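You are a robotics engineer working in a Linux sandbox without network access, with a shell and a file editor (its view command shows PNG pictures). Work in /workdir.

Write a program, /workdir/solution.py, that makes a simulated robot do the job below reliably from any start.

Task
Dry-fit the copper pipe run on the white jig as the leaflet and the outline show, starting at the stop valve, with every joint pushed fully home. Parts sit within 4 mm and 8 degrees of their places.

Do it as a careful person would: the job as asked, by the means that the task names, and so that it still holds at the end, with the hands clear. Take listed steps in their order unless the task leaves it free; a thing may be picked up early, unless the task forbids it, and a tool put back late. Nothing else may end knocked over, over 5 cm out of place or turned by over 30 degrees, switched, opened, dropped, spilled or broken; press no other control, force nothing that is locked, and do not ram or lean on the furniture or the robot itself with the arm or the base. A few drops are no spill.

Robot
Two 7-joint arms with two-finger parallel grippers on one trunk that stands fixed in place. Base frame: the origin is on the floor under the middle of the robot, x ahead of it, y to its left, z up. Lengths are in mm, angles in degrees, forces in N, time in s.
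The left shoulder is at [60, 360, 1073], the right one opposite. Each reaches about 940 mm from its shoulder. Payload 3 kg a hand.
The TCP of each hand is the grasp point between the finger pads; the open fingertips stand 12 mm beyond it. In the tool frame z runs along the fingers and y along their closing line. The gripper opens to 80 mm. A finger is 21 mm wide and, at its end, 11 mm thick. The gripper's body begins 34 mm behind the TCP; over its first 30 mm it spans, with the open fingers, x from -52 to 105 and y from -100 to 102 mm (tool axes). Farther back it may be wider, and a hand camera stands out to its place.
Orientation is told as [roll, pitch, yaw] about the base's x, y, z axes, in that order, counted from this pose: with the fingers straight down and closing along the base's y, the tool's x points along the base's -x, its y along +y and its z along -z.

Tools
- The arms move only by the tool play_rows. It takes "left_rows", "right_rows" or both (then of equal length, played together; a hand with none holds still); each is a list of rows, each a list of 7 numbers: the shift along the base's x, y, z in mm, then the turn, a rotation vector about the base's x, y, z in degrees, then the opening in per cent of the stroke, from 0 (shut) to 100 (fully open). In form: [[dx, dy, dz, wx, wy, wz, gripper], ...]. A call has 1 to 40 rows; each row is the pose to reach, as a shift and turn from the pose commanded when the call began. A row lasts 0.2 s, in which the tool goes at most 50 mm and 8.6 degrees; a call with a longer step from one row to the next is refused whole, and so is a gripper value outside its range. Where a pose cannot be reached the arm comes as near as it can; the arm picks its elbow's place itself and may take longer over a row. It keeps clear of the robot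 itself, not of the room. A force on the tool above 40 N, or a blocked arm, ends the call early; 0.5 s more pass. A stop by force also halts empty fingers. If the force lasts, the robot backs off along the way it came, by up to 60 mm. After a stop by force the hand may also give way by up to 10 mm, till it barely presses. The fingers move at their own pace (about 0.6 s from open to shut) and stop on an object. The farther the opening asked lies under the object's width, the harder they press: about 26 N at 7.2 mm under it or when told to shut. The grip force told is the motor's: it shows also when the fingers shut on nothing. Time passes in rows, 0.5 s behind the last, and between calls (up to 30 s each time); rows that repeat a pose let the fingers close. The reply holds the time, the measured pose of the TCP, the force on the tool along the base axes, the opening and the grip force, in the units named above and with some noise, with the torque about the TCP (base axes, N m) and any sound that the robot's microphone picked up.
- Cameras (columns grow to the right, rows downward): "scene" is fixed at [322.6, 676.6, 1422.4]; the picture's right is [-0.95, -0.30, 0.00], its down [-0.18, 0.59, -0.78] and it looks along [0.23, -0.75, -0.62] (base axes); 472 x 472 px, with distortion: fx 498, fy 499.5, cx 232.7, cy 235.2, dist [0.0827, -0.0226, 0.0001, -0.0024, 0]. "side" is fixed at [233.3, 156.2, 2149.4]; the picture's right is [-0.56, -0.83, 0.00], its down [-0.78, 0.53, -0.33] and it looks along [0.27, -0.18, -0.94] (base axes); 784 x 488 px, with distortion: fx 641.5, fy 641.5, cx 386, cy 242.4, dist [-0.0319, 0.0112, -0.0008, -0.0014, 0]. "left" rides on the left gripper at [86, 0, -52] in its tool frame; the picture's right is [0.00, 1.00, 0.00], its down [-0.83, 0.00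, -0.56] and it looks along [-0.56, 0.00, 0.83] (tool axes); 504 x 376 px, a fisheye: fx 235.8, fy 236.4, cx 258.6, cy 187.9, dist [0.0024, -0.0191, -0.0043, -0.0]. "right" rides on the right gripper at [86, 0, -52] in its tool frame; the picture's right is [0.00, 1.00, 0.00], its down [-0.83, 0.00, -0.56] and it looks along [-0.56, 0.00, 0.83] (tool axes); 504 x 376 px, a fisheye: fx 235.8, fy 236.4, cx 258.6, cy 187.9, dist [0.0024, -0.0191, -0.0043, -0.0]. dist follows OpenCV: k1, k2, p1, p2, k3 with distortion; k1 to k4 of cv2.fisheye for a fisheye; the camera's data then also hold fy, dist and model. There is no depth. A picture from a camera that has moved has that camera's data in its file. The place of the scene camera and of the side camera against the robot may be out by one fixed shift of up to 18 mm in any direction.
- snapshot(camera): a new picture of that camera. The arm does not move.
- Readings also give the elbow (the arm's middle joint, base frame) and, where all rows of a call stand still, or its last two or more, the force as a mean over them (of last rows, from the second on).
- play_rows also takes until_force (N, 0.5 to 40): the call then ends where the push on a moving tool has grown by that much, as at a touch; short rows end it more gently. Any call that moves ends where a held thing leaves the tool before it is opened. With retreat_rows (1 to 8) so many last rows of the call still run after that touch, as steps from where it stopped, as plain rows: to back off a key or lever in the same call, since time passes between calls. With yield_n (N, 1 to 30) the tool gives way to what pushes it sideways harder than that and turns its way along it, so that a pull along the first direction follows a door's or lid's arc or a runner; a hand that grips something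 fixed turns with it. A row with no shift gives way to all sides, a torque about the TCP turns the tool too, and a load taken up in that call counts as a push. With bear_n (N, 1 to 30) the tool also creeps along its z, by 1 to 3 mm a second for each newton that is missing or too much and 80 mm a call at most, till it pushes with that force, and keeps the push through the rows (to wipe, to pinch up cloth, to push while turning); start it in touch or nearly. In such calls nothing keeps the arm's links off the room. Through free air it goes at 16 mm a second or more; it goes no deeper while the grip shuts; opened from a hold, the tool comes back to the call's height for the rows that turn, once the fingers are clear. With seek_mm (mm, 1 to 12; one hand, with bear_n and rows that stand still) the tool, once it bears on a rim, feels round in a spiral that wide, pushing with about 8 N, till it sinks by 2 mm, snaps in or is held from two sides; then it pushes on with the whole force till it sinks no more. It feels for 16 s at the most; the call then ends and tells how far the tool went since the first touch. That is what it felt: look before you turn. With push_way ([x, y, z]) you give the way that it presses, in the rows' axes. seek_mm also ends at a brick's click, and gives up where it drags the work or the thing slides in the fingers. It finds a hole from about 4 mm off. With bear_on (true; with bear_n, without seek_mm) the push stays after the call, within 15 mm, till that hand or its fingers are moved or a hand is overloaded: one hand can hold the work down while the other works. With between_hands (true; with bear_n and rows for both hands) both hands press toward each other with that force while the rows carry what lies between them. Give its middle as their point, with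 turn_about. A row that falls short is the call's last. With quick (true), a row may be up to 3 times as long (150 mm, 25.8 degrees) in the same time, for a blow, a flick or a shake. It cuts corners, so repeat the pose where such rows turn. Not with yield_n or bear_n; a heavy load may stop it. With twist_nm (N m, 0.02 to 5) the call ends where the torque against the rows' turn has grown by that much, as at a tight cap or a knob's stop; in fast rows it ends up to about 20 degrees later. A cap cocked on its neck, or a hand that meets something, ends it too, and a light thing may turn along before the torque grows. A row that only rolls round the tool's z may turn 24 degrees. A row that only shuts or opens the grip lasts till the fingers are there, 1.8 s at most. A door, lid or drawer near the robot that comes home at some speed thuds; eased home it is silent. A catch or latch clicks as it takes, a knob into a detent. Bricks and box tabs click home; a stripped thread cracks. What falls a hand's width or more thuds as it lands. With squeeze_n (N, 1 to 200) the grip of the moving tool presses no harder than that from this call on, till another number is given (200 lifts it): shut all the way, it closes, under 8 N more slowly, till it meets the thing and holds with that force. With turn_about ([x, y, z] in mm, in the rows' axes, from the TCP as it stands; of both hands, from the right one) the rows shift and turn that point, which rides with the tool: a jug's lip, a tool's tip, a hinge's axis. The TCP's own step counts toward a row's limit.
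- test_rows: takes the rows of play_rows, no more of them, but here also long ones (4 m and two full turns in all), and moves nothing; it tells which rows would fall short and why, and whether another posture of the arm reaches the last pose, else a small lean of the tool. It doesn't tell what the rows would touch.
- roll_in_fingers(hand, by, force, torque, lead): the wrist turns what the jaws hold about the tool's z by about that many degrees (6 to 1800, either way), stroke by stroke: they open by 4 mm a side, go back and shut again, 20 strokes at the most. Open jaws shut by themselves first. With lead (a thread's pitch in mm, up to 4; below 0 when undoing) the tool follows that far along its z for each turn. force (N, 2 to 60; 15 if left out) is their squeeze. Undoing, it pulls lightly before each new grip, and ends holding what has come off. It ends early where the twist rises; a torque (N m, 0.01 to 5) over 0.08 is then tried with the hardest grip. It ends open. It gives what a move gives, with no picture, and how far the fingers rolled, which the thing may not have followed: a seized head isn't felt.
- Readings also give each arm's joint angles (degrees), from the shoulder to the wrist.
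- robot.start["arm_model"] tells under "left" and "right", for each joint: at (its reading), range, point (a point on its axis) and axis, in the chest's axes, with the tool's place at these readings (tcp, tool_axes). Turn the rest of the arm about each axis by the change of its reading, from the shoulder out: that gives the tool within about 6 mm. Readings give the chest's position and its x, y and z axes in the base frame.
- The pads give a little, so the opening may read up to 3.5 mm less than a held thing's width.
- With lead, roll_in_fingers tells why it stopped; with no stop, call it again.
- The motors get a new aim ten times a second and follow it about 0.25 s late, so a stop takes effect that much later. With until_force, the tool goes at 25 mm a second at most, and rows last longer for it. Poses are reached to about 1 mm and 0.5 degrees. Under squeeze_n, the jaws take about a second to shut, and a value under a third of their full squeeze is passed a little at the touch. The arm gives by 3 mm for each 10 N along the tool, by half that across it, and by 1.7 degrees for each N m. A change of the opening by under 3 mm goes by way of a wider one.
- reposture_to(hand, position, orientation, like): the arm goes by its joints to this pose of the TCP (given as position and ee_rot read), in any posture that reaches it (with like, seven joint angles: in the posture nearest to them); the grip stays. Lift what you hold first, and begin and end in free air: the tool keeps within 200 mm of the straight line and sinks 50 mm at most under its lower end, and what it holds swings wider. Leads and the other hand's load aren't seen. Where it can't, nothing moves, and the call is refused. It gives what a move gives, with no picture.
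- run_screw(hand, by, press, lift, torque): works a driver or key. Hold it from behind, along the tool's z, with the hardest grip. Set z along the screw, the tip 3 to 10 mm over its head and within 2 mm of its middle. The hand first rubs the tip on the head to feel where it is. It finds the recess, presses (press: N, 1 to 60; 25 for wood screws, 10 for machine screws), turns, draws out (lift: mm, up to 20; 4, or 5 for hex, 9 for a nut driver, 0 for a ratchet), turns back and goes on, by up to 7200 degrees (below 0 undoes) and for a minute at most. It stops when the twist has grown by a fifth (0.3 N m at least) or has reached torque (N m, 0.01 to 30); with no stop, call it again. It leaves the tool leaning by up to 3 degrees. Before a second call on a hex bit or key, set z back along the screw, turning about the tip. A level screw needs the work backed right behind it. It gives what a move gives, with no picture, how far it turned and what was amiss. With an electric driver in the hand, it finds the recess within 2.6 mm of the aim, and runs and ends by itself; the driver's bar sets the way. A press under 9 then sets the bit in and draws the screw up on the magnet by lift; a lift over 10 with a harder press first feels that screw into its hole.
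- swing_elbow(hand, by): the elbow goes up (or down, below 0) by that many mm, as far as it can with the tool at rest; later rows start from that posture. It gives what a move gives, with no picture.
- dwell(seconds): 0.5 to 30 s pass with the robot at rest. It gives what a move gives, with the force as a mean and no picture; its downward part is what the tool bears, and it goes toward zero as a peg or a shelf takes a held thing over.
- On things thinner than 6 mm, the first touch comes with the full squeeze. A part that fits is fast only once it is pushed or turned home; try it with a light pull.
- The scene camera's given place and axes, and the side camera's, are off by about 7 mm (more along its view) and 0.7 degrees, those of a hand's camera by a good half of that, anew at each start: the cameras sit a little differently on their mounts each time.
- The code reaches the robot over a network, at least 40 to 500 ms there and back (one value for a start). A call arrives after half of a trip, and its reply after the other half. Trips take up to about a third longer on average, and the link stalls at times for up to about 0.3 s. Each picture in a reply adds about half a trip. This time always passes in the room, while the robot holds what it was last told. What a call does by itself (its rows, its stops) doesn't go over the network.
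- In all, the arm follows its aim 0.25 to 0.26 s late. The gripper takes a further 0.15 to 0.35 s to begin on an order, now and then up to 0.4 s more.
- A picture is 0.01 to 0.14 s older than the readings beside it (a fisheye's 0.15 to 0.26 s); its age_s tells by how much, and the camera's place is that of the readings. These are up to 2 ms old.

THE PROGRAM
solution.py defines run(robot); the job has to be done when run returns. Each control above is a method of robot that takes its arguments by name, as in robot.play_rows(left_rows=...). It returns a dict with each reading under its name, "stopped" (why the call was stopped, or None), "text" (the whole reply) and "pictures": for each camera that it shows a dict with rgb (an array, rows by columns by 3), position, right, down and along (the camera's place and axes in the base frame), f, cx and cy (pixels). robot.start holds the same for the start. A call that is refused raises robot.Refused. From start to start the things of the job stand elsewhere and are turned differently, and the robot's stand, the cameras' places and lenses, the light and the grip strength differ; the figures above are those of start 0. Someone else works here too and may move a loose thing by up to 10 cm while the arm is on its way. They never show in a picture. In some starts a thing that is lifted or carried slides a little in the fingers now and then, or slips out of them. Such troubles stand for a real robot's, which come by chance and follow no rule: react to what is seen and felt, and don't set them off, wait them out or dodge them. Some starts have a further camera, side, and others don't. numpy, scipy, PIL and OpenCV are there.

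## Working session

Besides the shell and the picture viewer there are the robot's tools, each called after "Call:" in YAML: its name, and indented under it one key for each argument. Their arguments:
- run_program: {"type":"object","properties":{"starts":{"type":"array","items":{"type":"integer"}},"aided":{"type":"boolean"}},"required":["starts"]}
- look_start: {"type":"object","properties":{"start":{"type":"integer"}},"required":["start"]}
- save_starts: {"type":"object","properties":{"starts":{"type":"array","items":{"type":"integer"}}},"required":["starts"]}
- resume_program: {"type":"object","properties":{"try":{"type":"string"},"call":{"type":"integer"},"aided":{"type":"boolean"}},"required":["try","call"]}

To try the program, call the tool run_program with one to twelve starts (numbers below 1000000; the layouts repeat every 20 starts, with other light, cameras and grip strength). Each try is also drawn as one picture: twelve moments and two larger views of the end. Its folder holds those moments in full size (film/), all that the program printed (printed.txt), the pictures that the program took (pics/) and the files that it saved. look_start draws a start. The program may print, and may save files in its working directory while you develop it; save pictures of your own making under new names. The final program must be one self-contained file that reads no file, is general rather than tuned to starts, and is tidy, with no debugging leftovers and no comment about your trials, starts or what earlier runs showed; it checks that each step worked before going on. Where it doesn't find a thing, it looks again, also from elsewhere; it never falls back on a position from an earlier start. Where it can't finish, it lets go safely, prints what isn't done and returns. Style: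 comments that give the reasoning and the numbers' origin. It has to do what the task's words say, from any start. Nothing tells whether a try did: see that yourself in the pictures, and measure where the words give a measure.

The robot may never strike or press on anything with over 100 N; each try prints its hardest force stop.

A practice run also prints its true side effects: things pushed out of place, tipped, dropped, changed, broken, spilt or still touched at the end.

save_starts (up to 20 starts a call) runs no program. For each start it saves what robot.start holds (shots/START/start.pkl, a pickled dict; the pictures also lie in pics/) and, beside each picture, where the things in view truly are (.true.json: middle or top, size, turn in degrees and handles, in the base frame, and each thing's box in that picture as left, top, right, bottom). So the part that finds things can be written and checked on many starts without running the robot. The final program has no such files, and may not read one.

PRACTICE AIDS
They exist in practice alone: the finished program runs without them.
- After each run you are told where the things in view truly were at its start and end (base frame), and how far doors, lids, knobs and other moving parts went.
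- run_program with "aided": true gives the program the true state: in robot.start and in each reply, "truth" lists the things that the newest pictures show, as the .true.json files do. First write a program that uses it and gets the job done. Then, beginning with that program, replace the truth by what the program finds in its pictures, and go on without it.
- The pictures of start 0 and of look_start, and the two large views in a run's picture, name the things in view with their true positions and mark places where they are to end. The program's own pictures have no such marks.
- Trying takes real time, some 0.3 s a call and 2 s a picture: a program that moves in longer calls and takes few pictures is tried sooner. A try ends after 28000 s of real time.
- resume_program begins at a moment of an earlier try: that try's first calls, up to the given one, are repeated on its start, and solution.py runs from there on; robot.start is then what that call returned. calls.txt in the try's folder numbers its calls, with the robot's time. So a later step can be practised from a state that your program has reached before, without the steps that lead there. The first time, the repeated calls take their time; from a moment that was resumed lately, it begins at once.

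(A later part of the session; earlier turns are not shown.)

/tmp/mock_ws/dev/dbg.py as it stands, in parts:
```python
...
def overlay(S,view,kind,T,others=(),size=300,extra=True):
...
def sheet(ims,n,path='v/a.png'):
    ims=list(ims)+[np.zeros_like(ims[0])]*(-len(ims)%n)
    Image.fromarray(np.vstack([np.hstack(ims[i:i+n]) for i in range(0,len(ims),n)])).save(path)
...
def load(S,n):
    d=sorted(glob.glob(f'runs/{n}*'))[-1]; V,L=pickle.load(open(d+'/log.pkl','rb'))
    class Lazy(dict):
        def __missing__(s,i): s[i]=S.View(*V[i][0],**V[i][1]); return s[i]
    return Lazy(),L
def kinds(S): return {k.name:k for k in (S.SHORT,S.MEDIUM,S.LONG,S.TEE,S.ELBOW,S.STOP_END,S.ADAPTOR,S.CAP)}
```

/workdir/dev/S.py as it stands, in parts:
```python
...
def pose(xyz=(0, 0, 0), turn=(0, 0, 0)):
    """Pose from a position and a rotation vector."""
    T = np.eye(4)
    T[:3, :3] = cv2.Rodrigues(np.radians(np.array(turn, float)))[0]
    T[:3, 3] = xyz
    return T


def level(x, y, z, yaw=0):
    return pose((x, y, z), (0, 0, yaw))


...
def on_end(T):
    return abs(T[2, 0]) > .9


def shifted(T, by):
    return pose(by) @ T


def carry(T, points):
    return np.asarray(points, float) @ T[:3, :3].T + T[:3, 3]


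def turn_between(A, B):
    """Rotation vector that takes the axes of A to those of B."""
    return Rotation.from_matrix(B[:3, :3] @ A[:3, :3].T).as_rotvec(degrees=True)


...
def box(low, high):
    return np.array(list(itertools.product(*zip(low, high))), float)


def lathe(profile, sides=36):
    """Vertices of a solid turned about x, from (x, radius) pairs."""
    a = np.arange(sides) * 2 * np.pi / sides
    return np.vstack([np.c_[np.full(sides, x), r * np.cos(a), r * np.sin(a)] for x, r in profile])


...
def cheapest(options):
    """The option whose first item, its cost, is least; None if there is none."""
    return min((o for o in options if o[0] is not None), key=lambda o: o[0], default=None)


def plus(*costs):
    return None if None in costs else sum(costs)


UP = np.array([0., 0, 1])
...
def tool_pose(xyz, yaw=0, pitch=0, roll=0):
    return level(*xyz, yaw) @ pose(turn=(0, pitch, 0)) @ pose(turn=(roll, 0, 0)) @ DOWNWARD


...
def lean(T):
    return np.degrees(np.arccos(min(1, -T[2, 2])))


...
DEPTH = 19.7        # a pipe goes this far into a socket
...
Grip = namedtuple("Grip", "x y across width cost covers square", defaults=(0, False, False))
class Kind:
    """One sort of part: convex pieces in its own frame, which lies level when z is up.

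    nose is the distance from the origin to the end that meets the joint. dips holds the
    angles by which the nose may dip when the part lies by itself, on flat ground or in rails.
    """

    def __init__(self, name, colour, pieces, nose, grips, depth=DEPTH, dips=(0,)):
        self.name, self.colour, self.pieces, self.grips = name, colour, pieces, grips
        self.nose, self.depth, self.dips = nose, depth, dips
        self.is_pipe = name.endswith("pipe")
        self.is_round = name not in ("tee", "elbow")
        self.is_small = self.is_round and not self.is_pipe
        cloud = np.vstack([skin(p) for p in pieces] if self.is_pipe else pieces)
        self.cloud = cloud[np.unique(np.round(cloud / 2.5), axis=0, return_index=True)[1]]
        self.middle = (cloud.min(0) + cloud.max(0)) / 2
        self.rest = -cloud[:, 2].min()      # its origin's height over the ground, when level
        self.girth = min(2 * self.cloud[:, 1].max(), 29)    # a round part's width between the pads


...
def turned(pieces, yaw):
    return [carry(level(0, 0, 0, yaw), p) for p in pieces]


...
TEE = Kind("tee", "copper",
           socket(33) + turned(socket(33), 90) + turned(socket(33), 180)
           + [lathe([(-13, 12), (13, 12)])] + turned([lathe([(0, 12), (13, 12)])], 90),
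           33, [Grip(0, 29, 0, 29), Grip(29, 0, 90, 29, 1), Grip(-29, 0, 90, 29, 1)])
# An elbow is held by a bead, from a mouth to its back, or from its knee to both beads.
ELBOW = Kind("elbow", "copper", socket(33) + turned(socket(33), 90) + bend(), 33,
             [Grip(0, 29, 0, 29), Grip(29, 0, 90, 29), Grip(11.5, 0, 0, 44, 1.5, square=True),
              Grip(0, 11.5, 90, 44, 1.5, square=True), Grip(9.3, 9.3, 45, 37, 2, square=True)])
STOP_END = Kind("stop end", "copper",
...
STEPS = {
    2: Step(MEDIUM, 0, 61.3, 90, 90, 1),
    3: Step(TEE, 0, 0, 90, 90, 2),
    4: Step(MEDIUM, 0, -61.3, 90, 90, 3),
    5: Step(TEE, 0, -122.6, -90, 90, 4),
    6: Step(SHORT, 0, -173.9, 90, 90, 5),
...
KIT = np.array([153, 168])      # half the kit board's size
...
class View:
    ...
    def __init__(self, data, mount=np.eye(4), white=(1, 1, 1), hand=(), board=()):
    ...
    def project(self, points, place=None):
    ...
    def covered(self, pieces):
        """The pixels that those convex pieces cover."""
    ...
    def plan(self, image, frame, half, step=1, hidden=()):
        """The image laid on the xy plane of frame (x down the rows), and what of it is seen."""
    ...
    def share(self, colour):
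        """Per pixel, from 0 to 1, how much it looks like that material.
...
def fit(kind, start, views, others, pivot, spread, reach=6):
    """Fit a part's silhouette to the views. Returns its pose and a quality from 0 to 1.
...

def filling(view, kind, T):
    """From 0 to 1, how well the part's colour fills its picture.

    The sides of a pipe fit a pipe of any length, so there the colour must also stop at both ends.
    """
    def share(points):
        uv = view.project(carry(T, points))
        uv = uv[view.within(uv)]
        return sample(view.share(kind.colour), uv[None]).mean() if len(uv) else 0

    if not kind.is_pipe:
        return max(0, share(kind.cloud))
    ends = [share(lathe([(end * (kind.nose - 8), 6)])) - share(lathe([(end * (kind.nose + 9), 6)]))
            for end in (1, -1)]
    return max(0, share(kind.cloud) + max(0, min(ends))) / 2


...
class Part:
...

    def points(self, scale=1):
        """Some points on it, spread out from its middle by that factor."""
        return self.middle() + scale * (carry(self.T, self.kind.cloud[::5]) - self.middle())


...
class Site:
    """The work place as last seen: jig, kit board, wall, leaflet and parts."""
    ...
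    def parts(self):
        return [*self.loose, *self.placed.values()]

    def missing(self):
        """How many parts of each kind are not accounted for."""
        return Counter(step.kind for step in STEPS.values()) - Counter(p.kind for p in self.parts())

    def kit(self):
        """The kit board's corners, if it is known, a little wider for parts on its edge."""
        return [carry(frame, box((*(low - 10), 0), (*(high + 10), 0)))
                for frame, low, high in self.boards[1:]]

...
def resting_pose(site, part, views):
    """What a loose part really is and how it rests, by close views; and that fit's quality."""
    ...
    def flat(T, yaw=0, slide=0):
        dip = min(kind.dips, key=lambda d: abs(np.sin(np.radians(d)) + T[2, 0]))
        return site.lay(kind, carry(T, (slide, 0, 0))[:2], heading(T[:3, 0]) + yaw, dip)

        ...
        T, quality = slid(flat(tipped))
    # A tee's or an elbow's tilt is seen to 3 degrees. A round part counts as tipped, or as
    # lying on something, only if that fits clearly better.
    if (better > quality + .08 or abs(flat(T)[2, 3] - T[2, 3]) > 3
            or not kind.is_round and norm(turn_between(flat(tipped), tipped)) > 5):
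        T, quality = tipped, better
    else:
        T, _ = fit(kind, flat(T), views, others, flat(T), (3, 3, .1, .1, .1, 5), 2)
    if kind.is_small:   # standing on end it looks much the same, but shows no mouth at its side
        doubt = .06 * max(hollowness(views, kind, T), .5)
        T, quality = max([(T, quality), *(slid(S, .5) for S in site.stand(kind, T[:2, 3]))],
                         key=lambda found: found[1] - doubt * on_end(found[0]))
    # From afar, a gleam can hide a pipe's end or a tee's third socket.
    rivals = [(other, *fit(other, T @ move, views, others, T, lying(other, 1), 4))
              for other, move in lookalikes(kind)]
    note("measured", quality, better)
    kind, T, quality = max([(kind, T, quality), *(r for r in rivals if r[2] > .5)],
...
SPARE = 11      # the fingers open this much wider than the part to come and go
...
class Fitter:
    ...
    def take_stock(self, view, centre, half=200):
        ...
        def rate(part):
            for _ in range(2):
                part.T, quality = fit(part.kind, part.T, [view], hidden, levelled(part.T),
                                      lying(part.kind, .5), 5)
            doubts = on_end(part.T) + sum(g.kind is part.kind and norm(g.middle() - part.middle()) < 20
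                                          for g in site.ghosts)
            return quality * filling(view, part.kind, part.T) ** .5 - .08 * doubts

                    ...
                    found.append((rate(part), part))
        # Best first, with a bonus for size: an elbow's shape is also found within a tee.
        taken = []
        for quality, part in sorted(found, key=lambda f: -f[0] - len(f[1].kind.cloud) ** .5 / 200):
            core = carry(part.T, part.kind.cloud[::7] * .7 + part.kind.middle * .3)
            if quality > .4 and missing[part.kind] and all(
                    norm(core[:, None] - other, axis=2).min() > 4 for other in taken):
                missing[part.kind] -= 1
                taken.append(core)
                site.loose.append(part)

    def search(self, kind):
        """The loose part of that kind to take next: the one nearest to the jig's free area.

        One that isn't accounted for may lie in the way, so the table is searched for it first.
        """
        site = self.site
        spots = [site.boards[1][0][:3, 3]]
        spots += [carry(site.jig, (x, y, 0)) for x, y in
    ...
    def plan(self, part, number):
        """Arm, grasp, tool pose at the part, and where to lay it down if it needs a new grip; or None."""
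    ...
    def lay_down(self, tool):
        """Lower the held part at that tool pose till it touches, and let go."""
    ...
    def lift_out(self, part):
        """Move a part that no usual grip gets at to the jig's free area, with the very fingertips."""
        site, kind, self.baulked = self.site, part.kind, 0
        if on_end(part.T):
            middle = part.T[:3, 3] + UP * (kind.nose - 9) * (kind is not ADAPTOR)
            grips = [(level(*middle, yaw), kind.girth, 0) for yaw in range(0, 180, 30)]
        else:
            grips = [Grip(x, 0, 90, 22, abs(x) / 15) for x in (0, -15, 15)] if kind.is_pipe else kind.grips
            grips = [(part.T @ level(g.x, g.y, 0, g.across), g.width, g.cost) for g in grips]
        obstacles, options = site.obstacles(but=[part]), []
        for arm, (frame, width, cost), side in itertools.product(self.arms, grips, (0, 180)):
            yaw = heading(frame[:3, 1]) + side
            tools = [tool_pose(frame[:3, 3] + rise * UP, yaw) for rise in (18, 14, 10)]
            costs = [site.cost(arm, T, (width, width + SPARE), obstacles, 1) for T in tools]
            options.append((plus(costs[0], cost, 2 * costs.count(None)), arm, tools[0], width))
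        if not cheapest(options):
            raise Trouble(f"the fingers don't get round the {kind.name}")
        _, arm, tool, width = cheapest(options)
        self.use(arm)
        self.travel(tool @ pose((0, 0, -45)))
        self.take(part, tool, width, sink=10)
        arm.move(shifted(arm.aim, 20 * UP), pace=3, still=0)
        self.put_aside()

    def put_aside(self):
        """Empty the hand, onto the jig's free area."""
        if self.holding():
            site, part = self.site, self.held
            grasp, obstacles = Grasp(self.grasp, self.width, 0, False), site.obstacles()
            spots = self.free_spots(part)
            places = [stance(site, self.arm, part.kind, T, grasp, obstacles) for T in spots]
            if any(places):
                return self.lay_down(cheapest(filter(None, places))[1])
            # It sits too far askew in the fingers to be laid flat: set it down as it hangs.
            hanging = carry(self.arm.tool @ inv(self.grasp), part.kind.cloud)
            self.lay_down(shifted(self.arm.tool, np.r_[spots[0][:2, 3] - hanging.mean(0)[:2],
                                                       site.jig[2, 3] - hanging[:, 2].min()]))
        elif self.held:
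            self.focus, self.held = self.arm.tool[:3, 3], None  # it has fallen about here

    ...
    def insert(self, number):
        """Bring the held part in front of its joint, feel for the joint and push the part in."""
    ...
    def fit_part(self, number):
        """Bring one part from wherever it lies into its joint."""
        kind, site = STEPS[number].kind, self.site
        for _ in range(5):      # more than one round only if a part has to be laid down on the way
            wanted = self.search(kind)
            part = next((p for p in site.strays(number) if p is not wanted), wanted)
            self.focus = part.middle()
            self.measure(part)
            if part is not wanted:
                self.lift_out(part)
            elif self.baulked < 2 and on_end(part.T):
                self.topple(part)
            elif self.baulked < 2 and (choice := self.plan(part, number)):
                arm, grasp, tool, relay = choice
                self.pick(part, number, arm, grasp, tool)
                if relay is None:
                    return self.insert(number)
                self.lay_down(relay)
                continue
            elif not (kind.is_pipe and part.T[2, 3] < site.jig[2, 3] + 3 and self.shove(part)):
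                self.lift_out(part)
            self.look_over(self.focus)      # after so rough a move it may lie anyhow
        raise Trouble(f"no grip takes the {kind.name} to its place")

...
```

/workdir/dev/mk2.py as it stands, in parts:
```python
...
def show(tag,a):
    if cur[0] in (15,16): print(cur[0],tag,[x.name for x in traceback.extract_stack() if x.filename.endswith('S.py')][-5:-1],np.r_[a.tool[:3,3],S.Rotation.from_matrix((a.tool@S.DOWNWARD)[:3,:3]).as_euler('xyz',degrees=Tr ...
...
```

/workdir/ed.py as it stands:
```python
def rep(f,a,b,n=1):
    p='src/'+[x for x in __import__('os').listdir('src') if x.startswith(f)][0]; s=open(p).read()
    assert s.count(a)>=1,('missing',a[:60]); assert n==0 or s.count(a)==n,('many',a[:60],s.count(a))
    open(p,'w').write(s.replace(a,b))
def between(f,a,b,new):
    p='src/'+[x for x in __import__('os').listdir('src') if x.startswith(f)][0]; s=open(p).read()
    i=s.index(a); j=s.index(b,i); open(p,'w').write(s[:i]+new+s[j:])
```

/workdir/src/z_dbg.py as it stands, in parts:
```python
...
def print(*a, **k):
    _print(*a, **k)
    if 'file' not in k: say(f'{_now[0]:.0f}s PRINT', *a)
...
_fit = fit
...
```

```bash
cd /workdir; cat ed.py mk.sh; cat > /tmp/a.py <<'E'
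import sys,time,itertools; sys.path.insert(0,'dev')
import S; from S import *; from dbg import *
V,L=load(S,'046_start179')
K=kinds(S)
def patches(mask):
    mask=cv2.morphologyEx(np.uint8(mask),cv2.MORPH_CLOSE,np.ones((9,9)))
    return cv2.findContours(mask,cv2.RETR_EXTERNAL,cv2.CHAIN_APPROX_NONE)[0]
def tumbles(kind, near, views, others):
    masks,centres=[],[]
    for view in views:
        uv=view.project(near)
        cs=patches((view.share(kind.colour)>.5)&~view.covered([*others,*view.hand])&view.covered([box(near-45,near+45)]))
        mask=np.zeros(view.rgb.shape[:2],np.uint8)
        cv2.drawContours(mask,[c for c in cs if cv2.contourArea(c)>100],-1,1,-1)
        masks.append(mask); centres.append(np.argwhere(mask).mean(0)[::-1])
    centre=least_squares(lambda p:np.concatenate([v.project(p)-c for v,c in zip(views,centres)]),near).x
    def overlap(T):
        tot=0
        for view,mask in zip(views,masks):
            d=np.zeros_like(mask)
            for p in kind.pieces: cv2.fillConvexPoly(d,cv2.convexHull(np.int32(view.project(carry(T,p)))),1)
            tot+=np.count_nonzero(d&mask)/np.count_nonzero(d|mask)
        return tot
    poses=[level(*centre,yaw)@pose(turn=(tilt,0,0))@level(0,0,0,spin)@pose(-kind.cloud.mean(0)) for yaw,tilt,spin in itertools.product(range(0,360,20),(40,65,90),range(0,360,24))]
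    sc=[overlap(T) for T in poses]; o=np.argsort(sc)[::-1][:8]
    print('centre',centre.round(1),[round(sc[i],2) for i in o])
    return [poses[i] for i in o]
pairs=[]
for e in L:
    if e.get('kind')=='elbow' and e['who']=='slid' and e['t']>1740 and e['views'] not in [p['views'] for p in pairs]: pairs.append(e)
ims=[]
for e in pairs:
    views=[V[v] for v in e['views']]; k=K['elbow']; t=time.process_time()
    ps=tumbles(k,carry(e['start'],k.middle),views,e['others']); t1=time.process_time()
    def free(T): return S._fit(k,T,views,e['others'],T@pose(k.middle),(10,10,10,20,20,20),5)
    r=[free(free(T)[0]) for T in ps]
    T,q=max(r,key=lambda f:f[1]); c=carry(T,k.cloud)
    print(e['views'],[round(x[1],2) for x in r],show(S,T),((c.min(0)+c.max(0))/2).round(1),c[:,2].min().round(1),T[2,:3].round(2),round(t1-t,1),round(time.process_time()-t1,1))
    ims+=[overlay(S,v,k,T,size=260,extra=False) for v in views]
sheet(ims,4)
E
python /tmp/a.py
```

```text
def rep(f,a,b,n=1):
    p='src/'+[x for x in __import__('os').listdir('src') if x.startswith(f)][0]; s=open(p).read()
    assert s.count(a)>=1,('missing',a[:60]); assert n==0 or s.count(a)==n,('many',a[:60],s.count(a))
    open(p,'w').write(s.replace(a,b))
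def between(f,a,b,new):
    p='src/'+[x for x in __import__('os').listdir('src') if x.startswith(f)][0]; s=open(p).read()
    i=s.index(a); j=s.index(b,i); open(p,'w').write(s[:i]+new+s[j:])
#!/bin/bash
# mk.sh [debug dict | final]
cd /workdir; cat src/[a-y]_*.py > dev/S.py
if [ "$1" = final ]; then grep -v '^ *note(' dev/S.py | python -c "import sys;print(sys.stdin.read().rstrip())" > solution.py; else (cat dev/S.py; echo; echo "DEBUG = dict(${1:-})"; cat src/z_dbg.py ${2:-}) > solution.py; fi
python -c "import solution"
centre [ 587.9 -130.5  762.5] [np.float64(1.43), np.float64(1.42), np.float64(1.42), np.float64(1.41), np.float64(1.4), np.float64(1.39), np.float64(1.39), np.float64(1.38)]Traceback (most recent call last):
  File "/tmp/a.py", line 36, in <module>
    r=[free(free(T)[0]) for T in ps]
            ~~~~^^^
  File "/tmp/a.py", line 35, in free
    def free(T): return S._fit(k,T,views,e['others'],T@pose(k.middle),(10,10,10,20,20,20),5)
                        ^^^^^^
AttributeError: module 'S' has no attribute '_fit'. Did you mean: 'fit'?
```

```bash
cd /workdir; sed -i 's/S\._fit/S.fit/' /tmp/a.py; python /tmp/a.py 2>&1 | sed 's/np.float64//g'
```

```text
centre [ 587.9 -130.5  762.5] [(1.43), (1.42), (1.42), (1.41), (1.4), (1.39), (1.39), (1.38)]
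[93, 94] [np.float32(0.5), np.float32(0.5), np.float32(0.63), np.float32(0.62), np.float32(0.5), np.float32(0.58), np.float32(0.5), np.float32(0.58)] [604.27, -130.15, 758.25, -79.65, -41.58, 179.28] [ 591.1 -132.4  757.5] 725.5 [ 0.66 -0.74  0.13] 1.1 1.1
centre [ 582.6 -128.6  768.1] [(1.02), (1.02), (1.02), (1.02), (1.02), (1.0), (1.0), (1.0)]
[99, 100] [np.float32(0.68), np.float32(0.68), np.float32(0.41), np.float32(0.55), np.float32(0.39), np.float32(0.39), np.float32(0.55), np.float32(0.55)] [581.6, -127.96, 745.2, 93.57, -44.5, 152.46] [ 581.8 -127.1  758. ] 738.6 [ 0.7   0.71 -0.04] 0.8 1.1
centre [ 584.2 -130.8  759.4] [(1.48), (1.47), (1.46), (1.4), (1.39), (1.37), (1.35), (1.34)]
[113, 114] [np.float32(0.56), np.float32(0.56), np.float32(0.56), np.float32(0.56), np.float32(0.55), np.float32(0.56), np.float32(0.56), np.float32(0.56)] [583.37, -128.66, 746.14, 87.46, -44.75, -23.12] [ 583.6 -128.2  758.9] 739.5 [0.7  0.71 0.03] 0.7 1.0
centre [ 585.2 -130.   770. ] [(1.06), (1.05), (1.05), (1.04), (1.04), (1.03), (1.03), (1.02)]
[127, 128] [np.float32(0.39), np.float32(0.64), np.float32(0.48), np.float32(0.47), np.float32(0.56), np.float32(0.6), np.float32(0.52), np.float32(0.52)] [579.18, -127.49, 755.94, 89.29, 15.26, -29.86] [ 591.7 -135.6  762.7] 734.3 [-0.26  0.96  0.01] 0.7 1.1
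centre [ 583.5 -129.7  768. ] [(1.03), (1.03), (1.03), (1.02), (1.02), (1.02), (1.02), (1.01)]
[146, 147] [np.float32(0.48), np.float32(0.38), np.float32(0.42), np.float32(0.42), np.float32(0.53), np.float32(0.38), np.float32(0.45), np.float32(0.37)] [575.98, -127.34, 754.49, 102.08, 22.31, -5.18] [ 589.5 -131.9  759.7] 729.8 [-0.38  0.9  -0.19] 0.8 1.1
```

View /workdir/v/a.png

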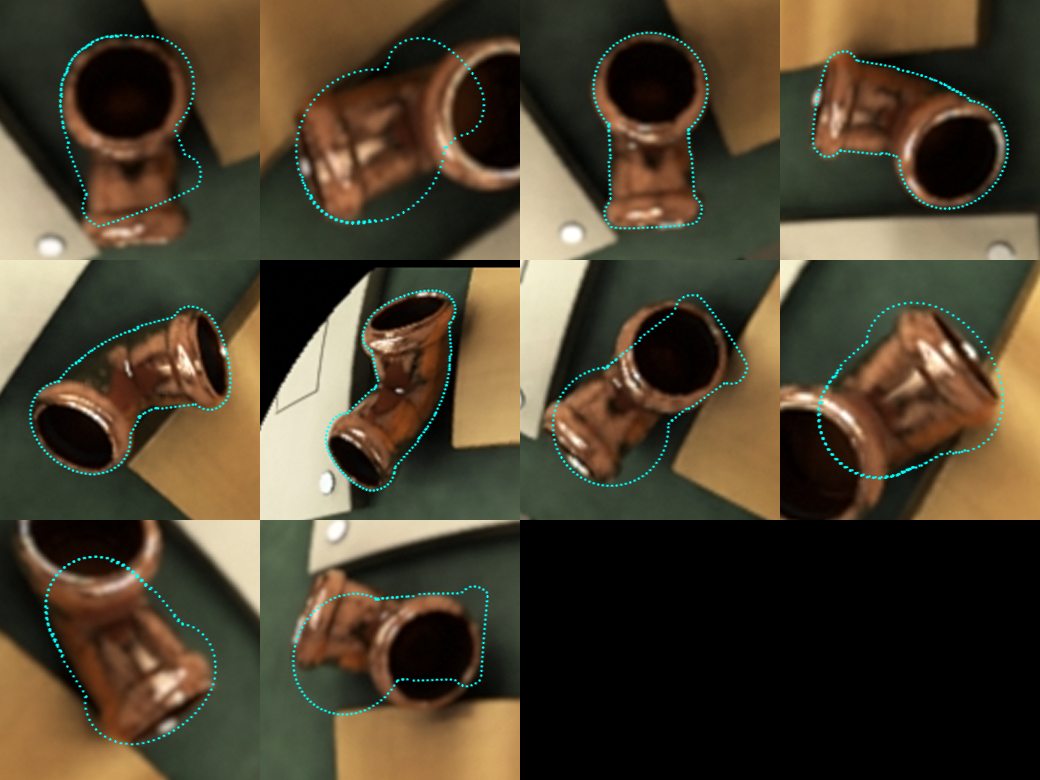

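```bash
cd /workdir; cat > /tmp/a.py <<'E'
import sys,time,itertools; sys.path.insert(0,'dev')
import S; from S import *; from dbg import *
V,L=load(S,'046_start179')
K=kinds(S)
for k,ys in ((TEE,(0,90,180)),(ELBOW,(0,90))): k.mouths=[turned([lathe([(33,11)])],y)[0] for y in ys]
def tumbled(kind, near, views, others):
    seen=[(v.share(kind.colour)>.5)&v.covered([box(near-40,near+40)])&~v.covered([*others,*v.hand]) for v in views]
    def drawn(view,T):
        image=np.zeros(view.rgb.shape[:2],np.uint8)
        eye=carry(inv(T),view.place[:3,3])
        holes=[m for m in kind.mouths if (eye-m[0])@m.mean(0)>0]
        for shade,pieces in ((1,kind.pieces),(0,holes)):
            for p in pieces: cv2.fillConvexPoly(image,cv2.convexHull(np.int32(view.project(carry(T,p))+.5)),shade)
        return image
    def centres(images):
        return np.ravel([np.array([m['m10'],m['m01']])/max(m['m00'],1) for m in (cv2.moments(np.uint8(i)) for i in images)])
    def overlap(T):
        return np.mean([np.count_nonzero(d&s)/max(1,np.count_nonzero(d|s)) for v,s in zip(views,seen) for d in [drawn(v,T)]])
    motion=np.linalg.pinv(np.hstack([v.project(near+np.eye(3))-v.project(near) for v in views]))
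    target=centres(seen)
    def centred(T):
        return shifted(T,(target-centres(drawn(v,T) for v in views))@motion)
    near=centred(pose(near-kind.middle))[:3,3]+kind.middle
    poses=[centred(level(*near,yaw)@pose(turn=(tilt,0,0))@level(0,0,0,spin)@pose(-kind.middle)) for yaw,tilt,spin in itertools.product(range(0,360,20),(40,65,90),range(0,360,24))]
    def free(T): return fit(kind,T,views,others,T@pose(kind.middle),(10,10,10,20,20,20),5)
    best=sorted(poses,key=overlap)[-8:]
    r=[free(free(T)[0]) for T in best]
    print(near.round(1),[round(float(overlap(T)),2) for T in best],[(round(float(q),2),round(float(overlap(T)),2)) for T,q in r])
    return max(r,key=lambda f:f[1]*overlap(f[0]))
pairs=[]
for e in L:
    if e.get('kind')=='elbow' and e['who']=='slid' and e['t']>1740 and e['views'] not in [p['views'] for p in pairs]: pairs.append(e)
ims=[]
for e in pairs:
    views=[V[v] for v in e['views']]; k=K['elbow']; t=time.process_time()
    T,q=tumbled(k,carry(e['start'],k.middle),views,e['others']); c=carry(T,k.cloud)
    print('  ',e['views'],q,((c.min(0)+c.max(0))/2).round(1),c[:,2].min().round(1),T[2,:3].round(2),round(time.process_time()-t,1))
    ims+=[overlay(S,v,k,T,size=260,extra=False) for v in views]
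sheet(ims,4)
E
python /tmp/a.py
```

```text
[ 585.4 -129.   768.3] [0.48, 0.48, 0.48, 0.48, 0.49, 0.51, 0.56, 0.59] [(0.63, 0.69), (0.36, 0.45), (0.36, 0.48), (0.63, 0.69), (0.33, 0.51), (0.63, 0.69), (0.63, 0.69), (0.63, 0.69)]
   [93, 94] 0.6318212 [ 581.9 -127.2  758.4] 738.9 [ 0.72  0.69 -0.05] 3.0
[ 583.9 -128.3  766.9] [0.51, 0.52, 0.52, 0.53, 0.53, 0.54, 0.64, 0.65] [(0.54, 0.5), (0.67, 0.72), (0.68, 0.72), (0.68, 0.72), (0.68, 0.72), (0.67, 0.72), (0.68, 0.72), (0.68, 0.72)]
   [99, 100] 0.68407077 [ 581.8 -127.1  758. ] 738.6 [ 0.7   0.71 -0.05] 3.0
[ 584.9 -129.7  758.4] [0.55, 0.55, 0.56, 0.56, 0.58, 0.58, 0.59, 0.6] [(0.56, 0.65), (0.57, 0.65), (0.56, 0.65), (0.56, 0.65), (0.56, 0.65), (0.56, 0.65), (0.56, 0.65), (0.57, 0.65)]
   [113, 114] 0.56945395 [ 583.6 -128.2  759. ] 739.5 [0.7  0.71 0.03] 2.9
[ 585.5 -131.4  770.4] [0.48, 0.48, 0.49, 0.49, 0.5, 0.52, 0.57, 0.59] [(0.3, 0.47), (0.5, 0.45), (0.59, 0.66), (0.59, 0.66), (0.59, 0.66), (0.6, 0.66), (0.6, 0.66), (0.59, 0.66)]
   [127, 128] 0.59780693 [ 582.9 -127.9  757.1] 737.5 [ 0.69  0.72 -0.06] 2.9
[ 584.1 -129.1  765.7] [0.49, 0.5, 0.5, 0.51, 0.51, 0.52, 0.6, 0.62] [(0.39, 0.48), (0.67, 0.68), (0.66, 0.68), (0.66, 0.68), (0.65, 0.68), (0.65, 0.68), (0.65, 0.68), (0.65, 0.68)]
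   [146, 147] 0.6651837 [ 582.  -127.3  758.5] 739.0 [ 0.71  0.7  -0.05] 3.0
```

View /workdir/v/a.png

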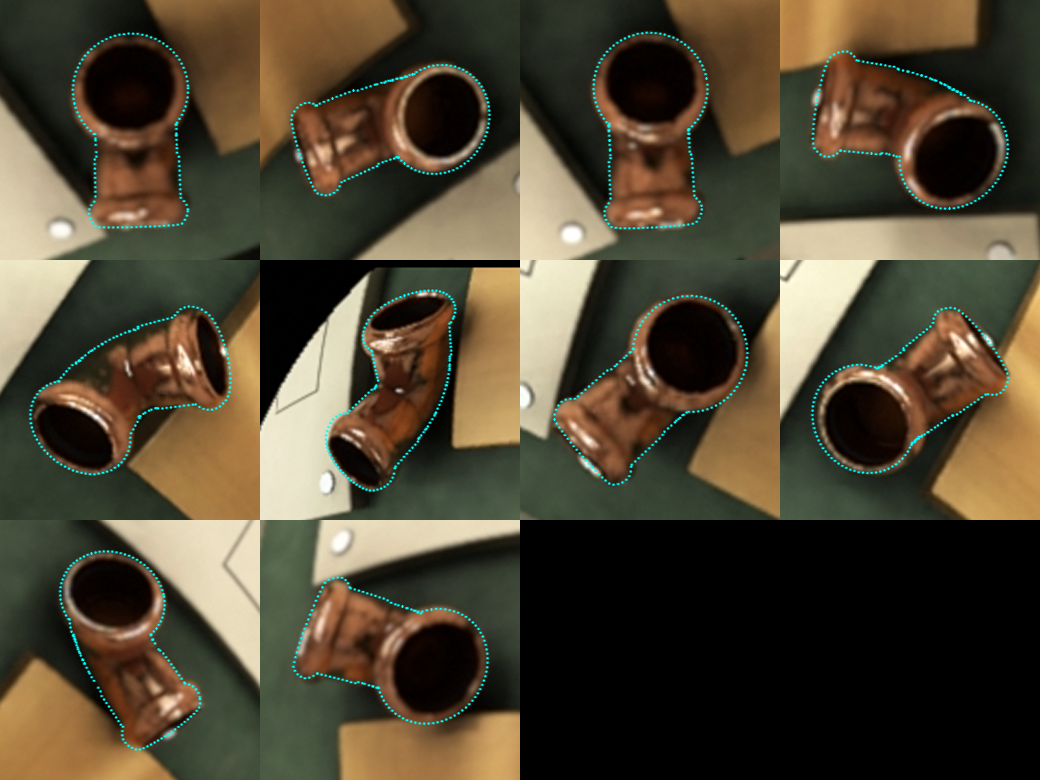

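```bash
cd /workdir; export PYTHONPATH=$PYTHONPATH:/workdir; cat > /tmp/e.py <<'E'
from ed import *
rep('b_','''    def __init__(self, name, colour, pieces, nose, grips, depth=DEPTH, dips=(0,)):
        self.name, self.colour, self.pieces, self.grips = name, colour, pieces, grips
        self.nose, self.depth, self.dips = nose, depth, dips
        self.is_pipe = name.endswith("pipe")
        self.is_round = name not in ("tee", "elbow")
''','''    def __init__(self, name, colour, pieces, nose, grips, depth=DEPTH, dips=(0,), legs=()):
        self.name, self.colour, self.pieces, self.grips = name, colour, pieces, grips
        self.nose, self.depth, self.dips = nose, depth, dips
        self.mouths = [carry(level(0, 0, 0, yaw), lathe([(nose, 11)])) for yaw in legs]
        self.is_pipe = name.endswith("pipe")
        self.is_round = not legs
''')
rep('b_','''    angles by which the nose may dip when the part lies by itself, on flat ground or in rails.
''','''    angles by which the nose may dip when the part lies by itself, on flat ground or in rails.
    legs holds the headings of a tee's or an elbow's sockets; all other parts are round.
''')
rep('b_','''33, [Grip(0, 29, 0, 29), Grip(29, 0, 90, 29, 1), Grip(-29, 0, 90, 29, 1)])''',
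 '''33, [Grip(0, 29, 0, 29), Grip(29, 0, 90, 29, 1), Grip(-29, 0, 90, 29, 1)], legs=(0, 90, 180))''')
rep('b_','''Grip(9.3, 9.3, 45, 37, 2, square=True)])''','''Grip(9.3, 9.3, 45, 37, 2, square=True)],
             legs=(0, 90))''')
rep('c_','''def filling(view, kind, T):''','''def patches(view, colour, frame, half, hidden):
    """The places (x, y in frame) where that colour shows in about the size of a tee or an elbow.

    From above, however they stand, they cover 12 to 21 square cm, of which holes take up to 5.
    """
    step = 1.5
    share, seen = view.plan(view.share(colour), frame, half, step, hidden)
    mask = cv2.morphologyEx(np.uint8(share * seen > .5), cv2.MORPH_CLOSE, np.ones((7, 7)))
    _, _, sizes, middles = cv2.connectedComponentsWithStats(mask)
    return [middle[::-1] * step - half for (*_, wide, long, area), middle in zip(sizes[1:], middles[1:])
            if area * step ** 2 > 500 and 22 < min(wide, long) * step and max(wide, long) * step < 95]


def sketch(view, kind, T):
    """The pixels in which a tee or an elbow at T shows metal: all but the holes of its mouths."""
    image, eye = np.zeros(view.rgb.shape[:2], np.uint8), carry(inv(T), view.place[:3, 3])
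    holes = [mouth for mouth in kind.mouths if (eye - mouth[0]) @ mouth.mean(0) > 0]
    for shade, pieces in ((1, kind.pieces), (0, holes)):
        for piece in pieces:
            cv2.fillConvexPoly(image, cv2.convexHull(np.int32(view.project(carry(T, piece)) + .5)), shade)
    return image


def any_way_up(kind, first, views, others):
    """Pose and quality of a tee or an elbow that may have tumbled onto a mouth or onto its back.

    first is the best fit of it lying flat. All attitudes, about 20 degrees apart, are centred on
    the metal in the views; those that cover it best are fitted.
    """
    near = carry(first[0], kind.middle)
    metal = [np.uint8((view.share(kind.colour) > .5) & view.covered([box(near - 40, near + 40)])
                      & ~view.covered([*others, *view.hand])) for view in views]
    per_pixel = np.linalg.pinv(np.hstack([v.project(near + np.eye(3)) - v.project(near) for v in views]))

    def middles(images):
        return np.ravel([np.divide((m["m10"], m["m01"]), m["m00"] + 1) for m in map(cv2.moments, images)])

    def centred(T):
        return shifted(T, (middles(metal) - middles(sketch(v, kind, T) for v in views)) @ per_pixel)

    def overlap(T):
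        return np.mean([np.count_nonzero(drawn & seen) / (np.count_nonzero(drawn | seen) + 1)
                        for drawn, seen in zip((sketch(v, kind, T) for v in views), metal)])

    def free(T):
        return fit(kind, T, views, others, T @ pose(kind.middle), (10, 10, 10, 20, 20, 20), 5)

    if min(map(np.count_nonzero, metal)) < 300:     # a fifth of what it shows from so near
        return first
    attitudes = itertools.product(range(0, 360, 20), (40, 65, 90), range(0, 360, 24))
    poses = [centred(level(*near, yaw) @ pose(turn=(tilt, 0, 0)) @ pose(turn=spin * UP) @ pose(-kind.middle))
             for yaw, tilt, spin in attitudes]
    fits = [first] + [free(free(T)[0]) for T in sorted(poses, key=overlap)[-8:]]
    return max(((T, (quality * overlap(T)) ** .5) for T, quality in fits), key=lambda found: found[1])


def filling(view, kind, T):''')
rep('f_','''    if kind.is_small:   # standing on end''','''    if quality < .65 and not kind.is_round:
        T, quality = any_way_up(kind, (T, quality), views, others)
    if kind.is_small:   # standing on end''')
rep('f_','''    def points(self, scale=1):''','''    def tumbled(self):
        """Whether it is a tee or an elbow that leans more than a hand could follow, 35 degrees."""
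        return not self.kind.is_round and self.T[2, 2] < .82

    def points(self, scale=1):''')
rep('h_','''                taken.append(core)
                site.loose.append(part)
''','''                taken.append(core)
                site.loose.append(part)
        # One that has tumbled doesn't show its shape from above, so a patch of its colour must do.
        for kind in (k for k in (TEE, ELBOW) if missing[k]):
            hidden = site.valve + [piece for p in site.parts() for piece in p.pieces()]
            for xy in patches(view, kind.colour, frame, half, hidden):
                part = Part(kind, frame @ pose((*xy, 0) - kind.middle))
                if site.missing()[kind] and site.disproved(part) < 2:
                    site.loose.append(part)
''')
rep('h_','''            doubts = on_end(part.T) + sum(g.kind is part.kind and norm(g.middle() - part.middle()) < 20
                                          for g in site.ghosts)
''','''            doubts = on_end(part.T) + site.disproved(part)
''')
rep('f_','''    def kit(self):''','''    def disproved(self, part):
        """How often a closer look has found no such part in that place."""
        return sum(g.kind is part.kind and norm(g.middle() - part.middle()) < 20 for g in self.ghosts)

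    def kit(self):''')
rep('h_','''            if part is not wanted:
                self.lift_out(part)''','''            if part is not wanted or part.tumbled():
                self.lift_out(part)''')
rep('h_','''        if on_end(part.T):
            middle = part.T[:3, 3]''','''        if kind.is_round and on_end(part.T):
            middle = part.T[:3, 3]''')
rep('h_','''            grips = [(part.T @ level(g.x, g.y, 0, g.across), g.width, g.cost) for g in grips]
''','''            grips = [(part.T @ level(g.x, g.y, 0, g.across), g.width, g.cost) for g in grips
                     if not (g.square and part.tumbled())]
''')
between('h_','''            # It sits too far askew in the fingers to be laid flat''','''        elif self.held:
            self.focus''','''            self.lay_down(self.leaning_down(spots[0][:2, 3]))
''')
rep('h_','''    def put_aside(self):''','''    def leaning_down(self, xy):
        """The tool pose in which a part that is held too far askew to be laid flat touches the jig.

        The hand leans toward laying it flat. From 27 degrees on, a tee or an elbow falls on its side.
        """
        site, arm, kind = self.site, self.arm, self.held.kind
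        obstacles, options = site.obstacles(), []
        turns = itertools.product(range(-180, 180, 30), (0, 20, -20), (0, 16, -16, 24, -24, 32, -32))
        for T in [arm.tool, *(tool_pose((0, 0, 0), *turn) for turn in turns)]:
            S = T @ inv(self.grasp)
            hanging = carry(S, kind.cloud)
            T = shifted(T, np.r_[xy - hanging.mean(0)[:2], site.jig[2, 3] - hanging[:, 2].min()])
            askew = abs(S[2, 0]) if kind.is_round else 1 - abs(S[2, 2])
            cost = site.cost(arm, T, (self.width, self.width + SPARE), obstacles, 1)
            options.append((plus(cost, 20 * askew, lean(T) / 15, norm(turn_between(arm.tool, T)) / 90), T))
        return (cheapest(options) or options[0])[1]

    def put_aside(self):''')
E
python /tmp/e.py && ./mk.sh && cat > /tmp/a.py <<'E'
import sys,time,itertools; sys.path.insert(0,'dev')
import S; from S import *; from dbg import *
S.note=lambda *a:None
V,L=load(S,'046_start179')
jig=[e for e in L if e['who']=='cal'][-1]['r'][0]
site=Site(jig); site.boards.append((jig@level(-20,-466,2),-KIT,KIT))
pairs=[]
for e in L:
    if e.get('kind')=='elbow' and e['who']=='slid' and e['t']>1740 and e['views'] not in [p['views'] for p in pairs]: pairs.append(e)
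for e in pairs:
    views=[V[v] for v in e['views']]; t=time.process_time()
    p,q=resting_pose(site,Part(ELBOW,e['start']),views); c=carry(p.T,p.kind.cloud)
    print(e['views'],p.kind.name,round(q,2),((c.min(0)+c.max(0))/2).round(1),p.T[2,:3].round(2),p.tumbled(),round(time.process_time()-t,1))
placed=[carry(site.drawn(n),p) for n in range(2,11) for p in STEPS[n].kind.pieces]+site.valve
for v in [91,95,97,98,101,103,104,105,106,107,108,109,110,111,112,115,117,118,119,120,121,122,123,124,125,126]:
    view=V[v]; c=view.place[:3,3]; frame=level(c[0],c[1],766.5)
    print(v,c.round(),[ (carry(frame,(*xy,0))[:2]).round().tolist() for xy in patches(view,'copper',frame,260,placed)])
E
python /tmp/a.py
```

```text
[93, 94] elbow 0.66 [ 581.9 -127.2  758.4] [ 0.72  0.69 -0.05] True 3.8
[99, 100] elbow 0.7 [ 581.8 -127.2  758. ] [0.71 0.7  0.04] True 3.8
[113, 114] elbow 0.61 [ 583.6 -128.2  759. ] [ 0.71  0.7  -0.04] True 3.7
[127, 128] elbow 0.63 [ 582.9 -127.9  757. ] [ 0.69  0.73 -0.06] True 3.8
[146, 147] elbow 0.66 [ 582.  -127.3  758.4] [0.7  0.71 0.04] True 3.8
91 [ 612.  -33. 1047.] [[586.0, -128.0]]
95 [ 589. -142. 1047.] [[583.0, -129.0]]
97 [ 707. -324. 1046.] [[582.0, -135.0], [591.0, -448.0], [670.0, -455.0], [761.0, -427.0], [759.0, -475.0]]
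98 [ 694.   13. 1047.] [[586.0, -126.0]]
101 [ 582. -142. 1047.] [[583.0, -129.0]]
103 [ 707. -324. 1047.] [[582.0, -135.0], [591.0, -449.0], [670.0, -455.0], [761.0, -427.0], [759.0, -475.0]]
104 [ 696.   12. 1046.] [[586.0, -126.0]]
105 [ 711.  247. 1047.] []
106 [ 774. -165. 1047.] [[583.0, -126.0]]
107 [ 635. -398. 1046.] [[591.0, -448.0], [671.0, -455.0], [745.0, -427.0]]
108 [ 805. -397. 1048.] [[588.0, -449.0], [669.0, -455.0], [782.0, -478.0]]
109 [ 515.  -37. 1046.] [[584.0, -128.0]]
110 [ 719.  462. 1028.] []
111 [ 701. -204.  999.] [[582.0, -128.0], [592.0, -447.0], [671.0, -452.0], [773.0, -427.0]]
112 [691. 133. 999.] [[585.0, -117.0]]
115 [ 566. -140. 1029.] [[584.0, -130.0]]
117 [ 677. -283. 1023.] [[582.0, -131.0], [591.0, -451.0], [671.0, -456.0], [780.0, -477.0]]
118 [ 691.    5. 1029.] [[586.0, -126.0]]
119 [ 710.  233. 1030.] []
120 [ 770. -175. 1030.] [[583.0, -127.0]]
121 [ 614. -350. 1022.] [[592.0, -449.0], [672.0, -456.0], [762.0, -477.0]]
122 [ 804. -402. 1047.] [[589.0, -450.0], [669.0, -455.0], [782.0, -478.0]]
123 [ 515.  -42. 1046.] [[585.0, -129.0]]
124 [ 718.  463. 1028.] []
125 [ 703. -205.  998.] [[582.0, -128.0], [591.0, -448.0], [671.0, -452.0]]
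126 [691. 133. 999.] [[583.0, -116.0]]
```

```bash
cd /workdir; export PYTHONPATH=$PYTHONPATH:/workdir; python - <<'E'
from ed import *
rep('c_','(40, 65, 90), range(0, 360, 24))','(12, 40, 65, 90), range(0, 360, 24))')
rep('c_','''All attitudes, about 20 degrees apart, are centred on''','''All attitudes, about 25 degrees apart, are centred on''')
E
./mk.sh; ls runs/046_start179; grep -n "left the tool" runs/046_start179/calls.txt | cut -c1-200
```

```text
calls.txt
film
film.png
log.pkl
pics
printed.txt
solution.py
trace.txt
```

Call:
run_program:
  starts: [179]

```text
start 179: the program ran to its end; ended at 930 s after 477 calls; force stops 0; side effects: cr pipe0 on the floor; picture: runs/047_start179/film.png
truly, at the start (base frame, mm): medium copper pipe middle [791.0, -330.0, 765.0], turned -93.0 degrees; beaded copper tee middle [702.0, -187.0, 769.0], turned 109.0 degrees; medium copper pipe middle [800.0, -180.0, 765.0], turned -93.0 degrees; beaded copper tee middle [605.0, -201.0, 769.0], turned -93.0 degrees; short copper pipe middle [783.0, -479.0, 765.0], turned -93.0 degrees; beaded copper elbow middle [682.0, -305.0, 769.0], turned -93.0 degrees; long copper pipe middle [786.0, -430.0, 765.0], turned -93.0 degrees; copper stop end middle [676.0, -389.0, 769.0], turned -93.0 degrees; short copper pipe middle [797.0, -230.0, 765.0], turned -93.0 degrees; beaded copper elbow middle [601.0, -284.0, 770.0], turned 129.0 degrees; long copper pipe middle [794.0, -280.0, 765.0], turned -93.0 degrees; copper stop end middle [672.0, -455.0, 769.0], turned -93.0 degrees; short copper pipe middle [789.0, -380.0, 765.0], turned -93.0 degrees; brass tap adaptor middle [602.0, -385.0, 768.0], turned -93.0 degrees; thread cap middle [591.0, -450.0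, 767.0], turned -93.0 degrees; copper kit board middle [704.0, -325.0, 750.0], turned -93.0 degrees
truly, at the end (base frame, mm): medium copper pipe middle [360.0, 304.0, 11.0], turned 97.0 degrees; beaded copper tee middle [703.0, 161.0, 767.0], turned 90.0 degrees; medium copper pipe middle [712.0, 222.0, 766.0], turned 0.0 degrees; beaded copper tee middle [605.0, -201.0, 769.0], turned -93.0 degrees; short copper pipe middle [783.0, -479.0, 765.0], turned -93.0 degrees; beaded copper elbow middle [682.0, -305.0, 769.0], turned -93.0 degrees; long copper pipe middle [786.0, -430.0, 765.0], turned -93.0 degrees; copper stop end middle [676.0, -389.0, 769.0], turned -93.0 degrees; short copper pipe middle [797.0, -230.0, 765.0], turned -93.0 degrees; beaded copper elbow middle [601.0, -284.0, 770.0], turned 129.0 degrees; long copper pipe middle [794.0, -280.0, 765.0], turned -93.0 degrees; copper stop end middle [672.0, -455.0, 769.0], turned -93.0 degrees; short copper pipe middle [789.0, -380.0, 765.0], turned -93.0 degrees; brass tap adaptor middle [602.0, -385.0, 768.0], turned -93.0 degrees; thread cap middle [591.0, -450.0, 767.0], turned -93.0 degrees
Step 4: the right arm didn't get there: stopped in row 17 (right hand): the held thing left the tool; the commanded pose is now the measured one.
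Stopped: no medium pipe is to be seen.
Not done: step 4 (medium pipe), 5 (tee), 6 (short pipe), 7 (elbow), 8 (long pipe), 9 (stop end), 10 (short pipe), 11 (elbow), 12 (long pipe), 13 (stop end), 14 (short pipe), 15 (adaptor), 16 (thread cap)
```

```bash
cd /workdir; cut -c1-220 runs/047_start179/trace.txt | sed -n 1,40p; grep -n "" runs/047_start179/calls.txt | sed -n 300,345p | cut -c1-200
```

```text
cal [710.0 164.0 752.0 0.0 0.0 0.0] [0, 0, 0, 0, 0, 0, 0, 0, 0, 1, 1, 1, 1, 1, 1, 1, 1, 1]
189s survey_jig [8] [711.9 161.0 752.1 0.0 0.0 -0.1] [-3.9 -0.9 -5.0 -0.3 -0.2 0.2] [1.08, 1.0, 0.83] [6.1 -2.7 12.3 -0.1 0.3 0.2] [1.04, 1.0, 0.84]
228s take_stock [3] 15 v 23 shor(797,-230,177) medi(792,-330,177) long(785,-430,176) medi(801,-180,177) shor(788,-380,177) shor(782,-480,176) elbo(673,-295,-92) long(794,-280,177) stop(675,-389,-92) elbo(615,-285,133) st
228s survey_table [8] [0.0 -696.0 -12.0] [0.0, 1.0, 0.0] -inf [207.8 0.0 -12.0] [-0.94, 0.09, 0.34] -290.22 [-8.0 -488.0 2.0 0.0 0.0 -3.0] [153 168]
   measured 0.83 0.83
254s measure [1] medium pipe [799.3 -179.8 765.0 0.0 0.0 176.7] 0.66 # 12
254s plan [3] 2 right [39.0 0.0 3.4 0.0 -0.0 0.0] at [760.3 -177.6 768.4 0.0 0.0 176.7] relay [660.8 48.0 766.5 0.0 -0.0 0.0]
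   pick # 13 0.97 [-0.2 -0.0 -0.0 -0.0 0.0 -0.1]
279s take [0] 20.60 [39.0 -0.0 3.4 0.0 -0.0 0.0]
   measured 0.91 0.91
325s measure [1] medium pipe [620.6 48.0 762.8 -0.0 0.0 0.0] 0.74 # 25
325s plan [2] 2 left [39.9 0.0 4.9 0.0 10.0 0.0] at [660.4 48.0 767.7 -0.0 10.0 0.0]
   pick # 26 0.97 [0.2 -0.2 0.0 -0.0 0.0 0.1]
370s take [0] 20.90 [39.9 0.0 4.9 0.0 10.0 0.0]
   hold 0.92 0.74 [-0.1 0.5 -0.4 0.0 -0.2 -0.1] # 27
   fair 0.92
   tight [-0.1 0.5 -0.3 0.0 -0.2 -0.1]
     stop [20.0 0.1 -0.1] [-0.4 -0.2 -0.3]
   in [20.0 0.1 -0.1]
418s insert [1] 2
   seen 2 0.99 gap -0.63 [0.3 0.6 -0.0 0.0 -0.0 -0.4] # 32
   measured 0.76 0.76
444s measure [1] tee [711.2 -184.5 768.5 -0.0 -0.0 108.8] 0.77 # 40
444s plan [2] 3 right [0.0 29.6 3.3 0.0 10.0 90.0] at [683.2 -194.0 771.9 -0.0 10.0 -161.2]
   pick # 41 0.74 [1.0 0.8 -0.0 -0.0 0.0 -0.1]
501s take [0] 28.50 [0.0 29.6 3.3 0.0 10.0 90.0]
   hold 0.79 2.07 [-1.6 0.3 -0.0 0.0 1.7 0.2] # 42
   fair 0.82
   tight [-1.3 0.4 -0.5 -0.1 0.7 0.1]
   blocked [-0.9 -0.7 -0.1] [0.0 -0.2]
   seen 2 0.98 gap -0.33 [-1.0 0.3 -0.0 0.0 0.0 -0.3] # 47
   hold 0.82 0.77 [-0.0 -0.1 0.6 0.0 1.2 0.1] # 50
   fair 0.84
   tight [0.1 -0.1 0.2 -0.1 0.4 0.1]
     stop [19.4 -0.2 -0.1] [-0.9 -0.0 -0.1]
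   in [19.2 -0.9 -0.3]
575s insert [2] 3
   seen 3 0.67 gap -0.70 [0.5 0.7 -0.0 0.1 -0.0 0.2] # 55
   measured 0.92 0.91
595s measure [1] medium pipe [790.9 -329.4 764.9 0.0 -0.0 176.5] 0.71 # 69
300:300 557.3 s play_rows
301:301 560.5 s play_rows
302:302 564.7 s play_rows
303:303 566.0 s play_rows
304:304 567.7 s play_rows
305:305 569.1 s play_rows
306:306 571.1 s play_rows
307:307 572.2 s play_rows
308:308 575.2 s play_rows
309:309 576.8 s play_rows
310:310 578.8 s play_rows
311:311 580.2 s dwell
312:312 580.5 s snapshot
313:313 582.6 s play_rows
314:314 586.2 s play_rows
315:315 588.1 s play_rows
316:316 589.5 s dwell
317:317 589.8 s snapshot
318:318 591.8 s play_rows
319:319 594.0 s play_rows
320:320 595.4 s dwell
321:321 595.7 s snapshot
322:322 604.2 s play_rows
323:323 605.7 s reposture_to
324:324 607.2 s reposture_to
325:325 608.6 s play_rows
326:326 609.9 s dwell
327:327 610.4 s snapshot
328:328 612.2 s play_rows
329:329 613.5 s play_rows
330:330 616.6 s play_rows
331:331 618.0 s play_rows
332:332 619.3 s play_rows
333:333 620.7 s play_rows
334:334 624.1 s play_rows
335:335 625.5 s play_rows
336:336 626.9 s play_rows
337:337 628.1 s play_rows
338:338 629.5 s play_rows
339:339 633.6 s play_rows
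340:340 635.1 s play_rows
341:341 636.5 s reposture_to
342:342 638.7 s play_rows
343:343 640.6 s play_rows
344:344 642.0 s dwell
345:345 642.3 s snapshot
```

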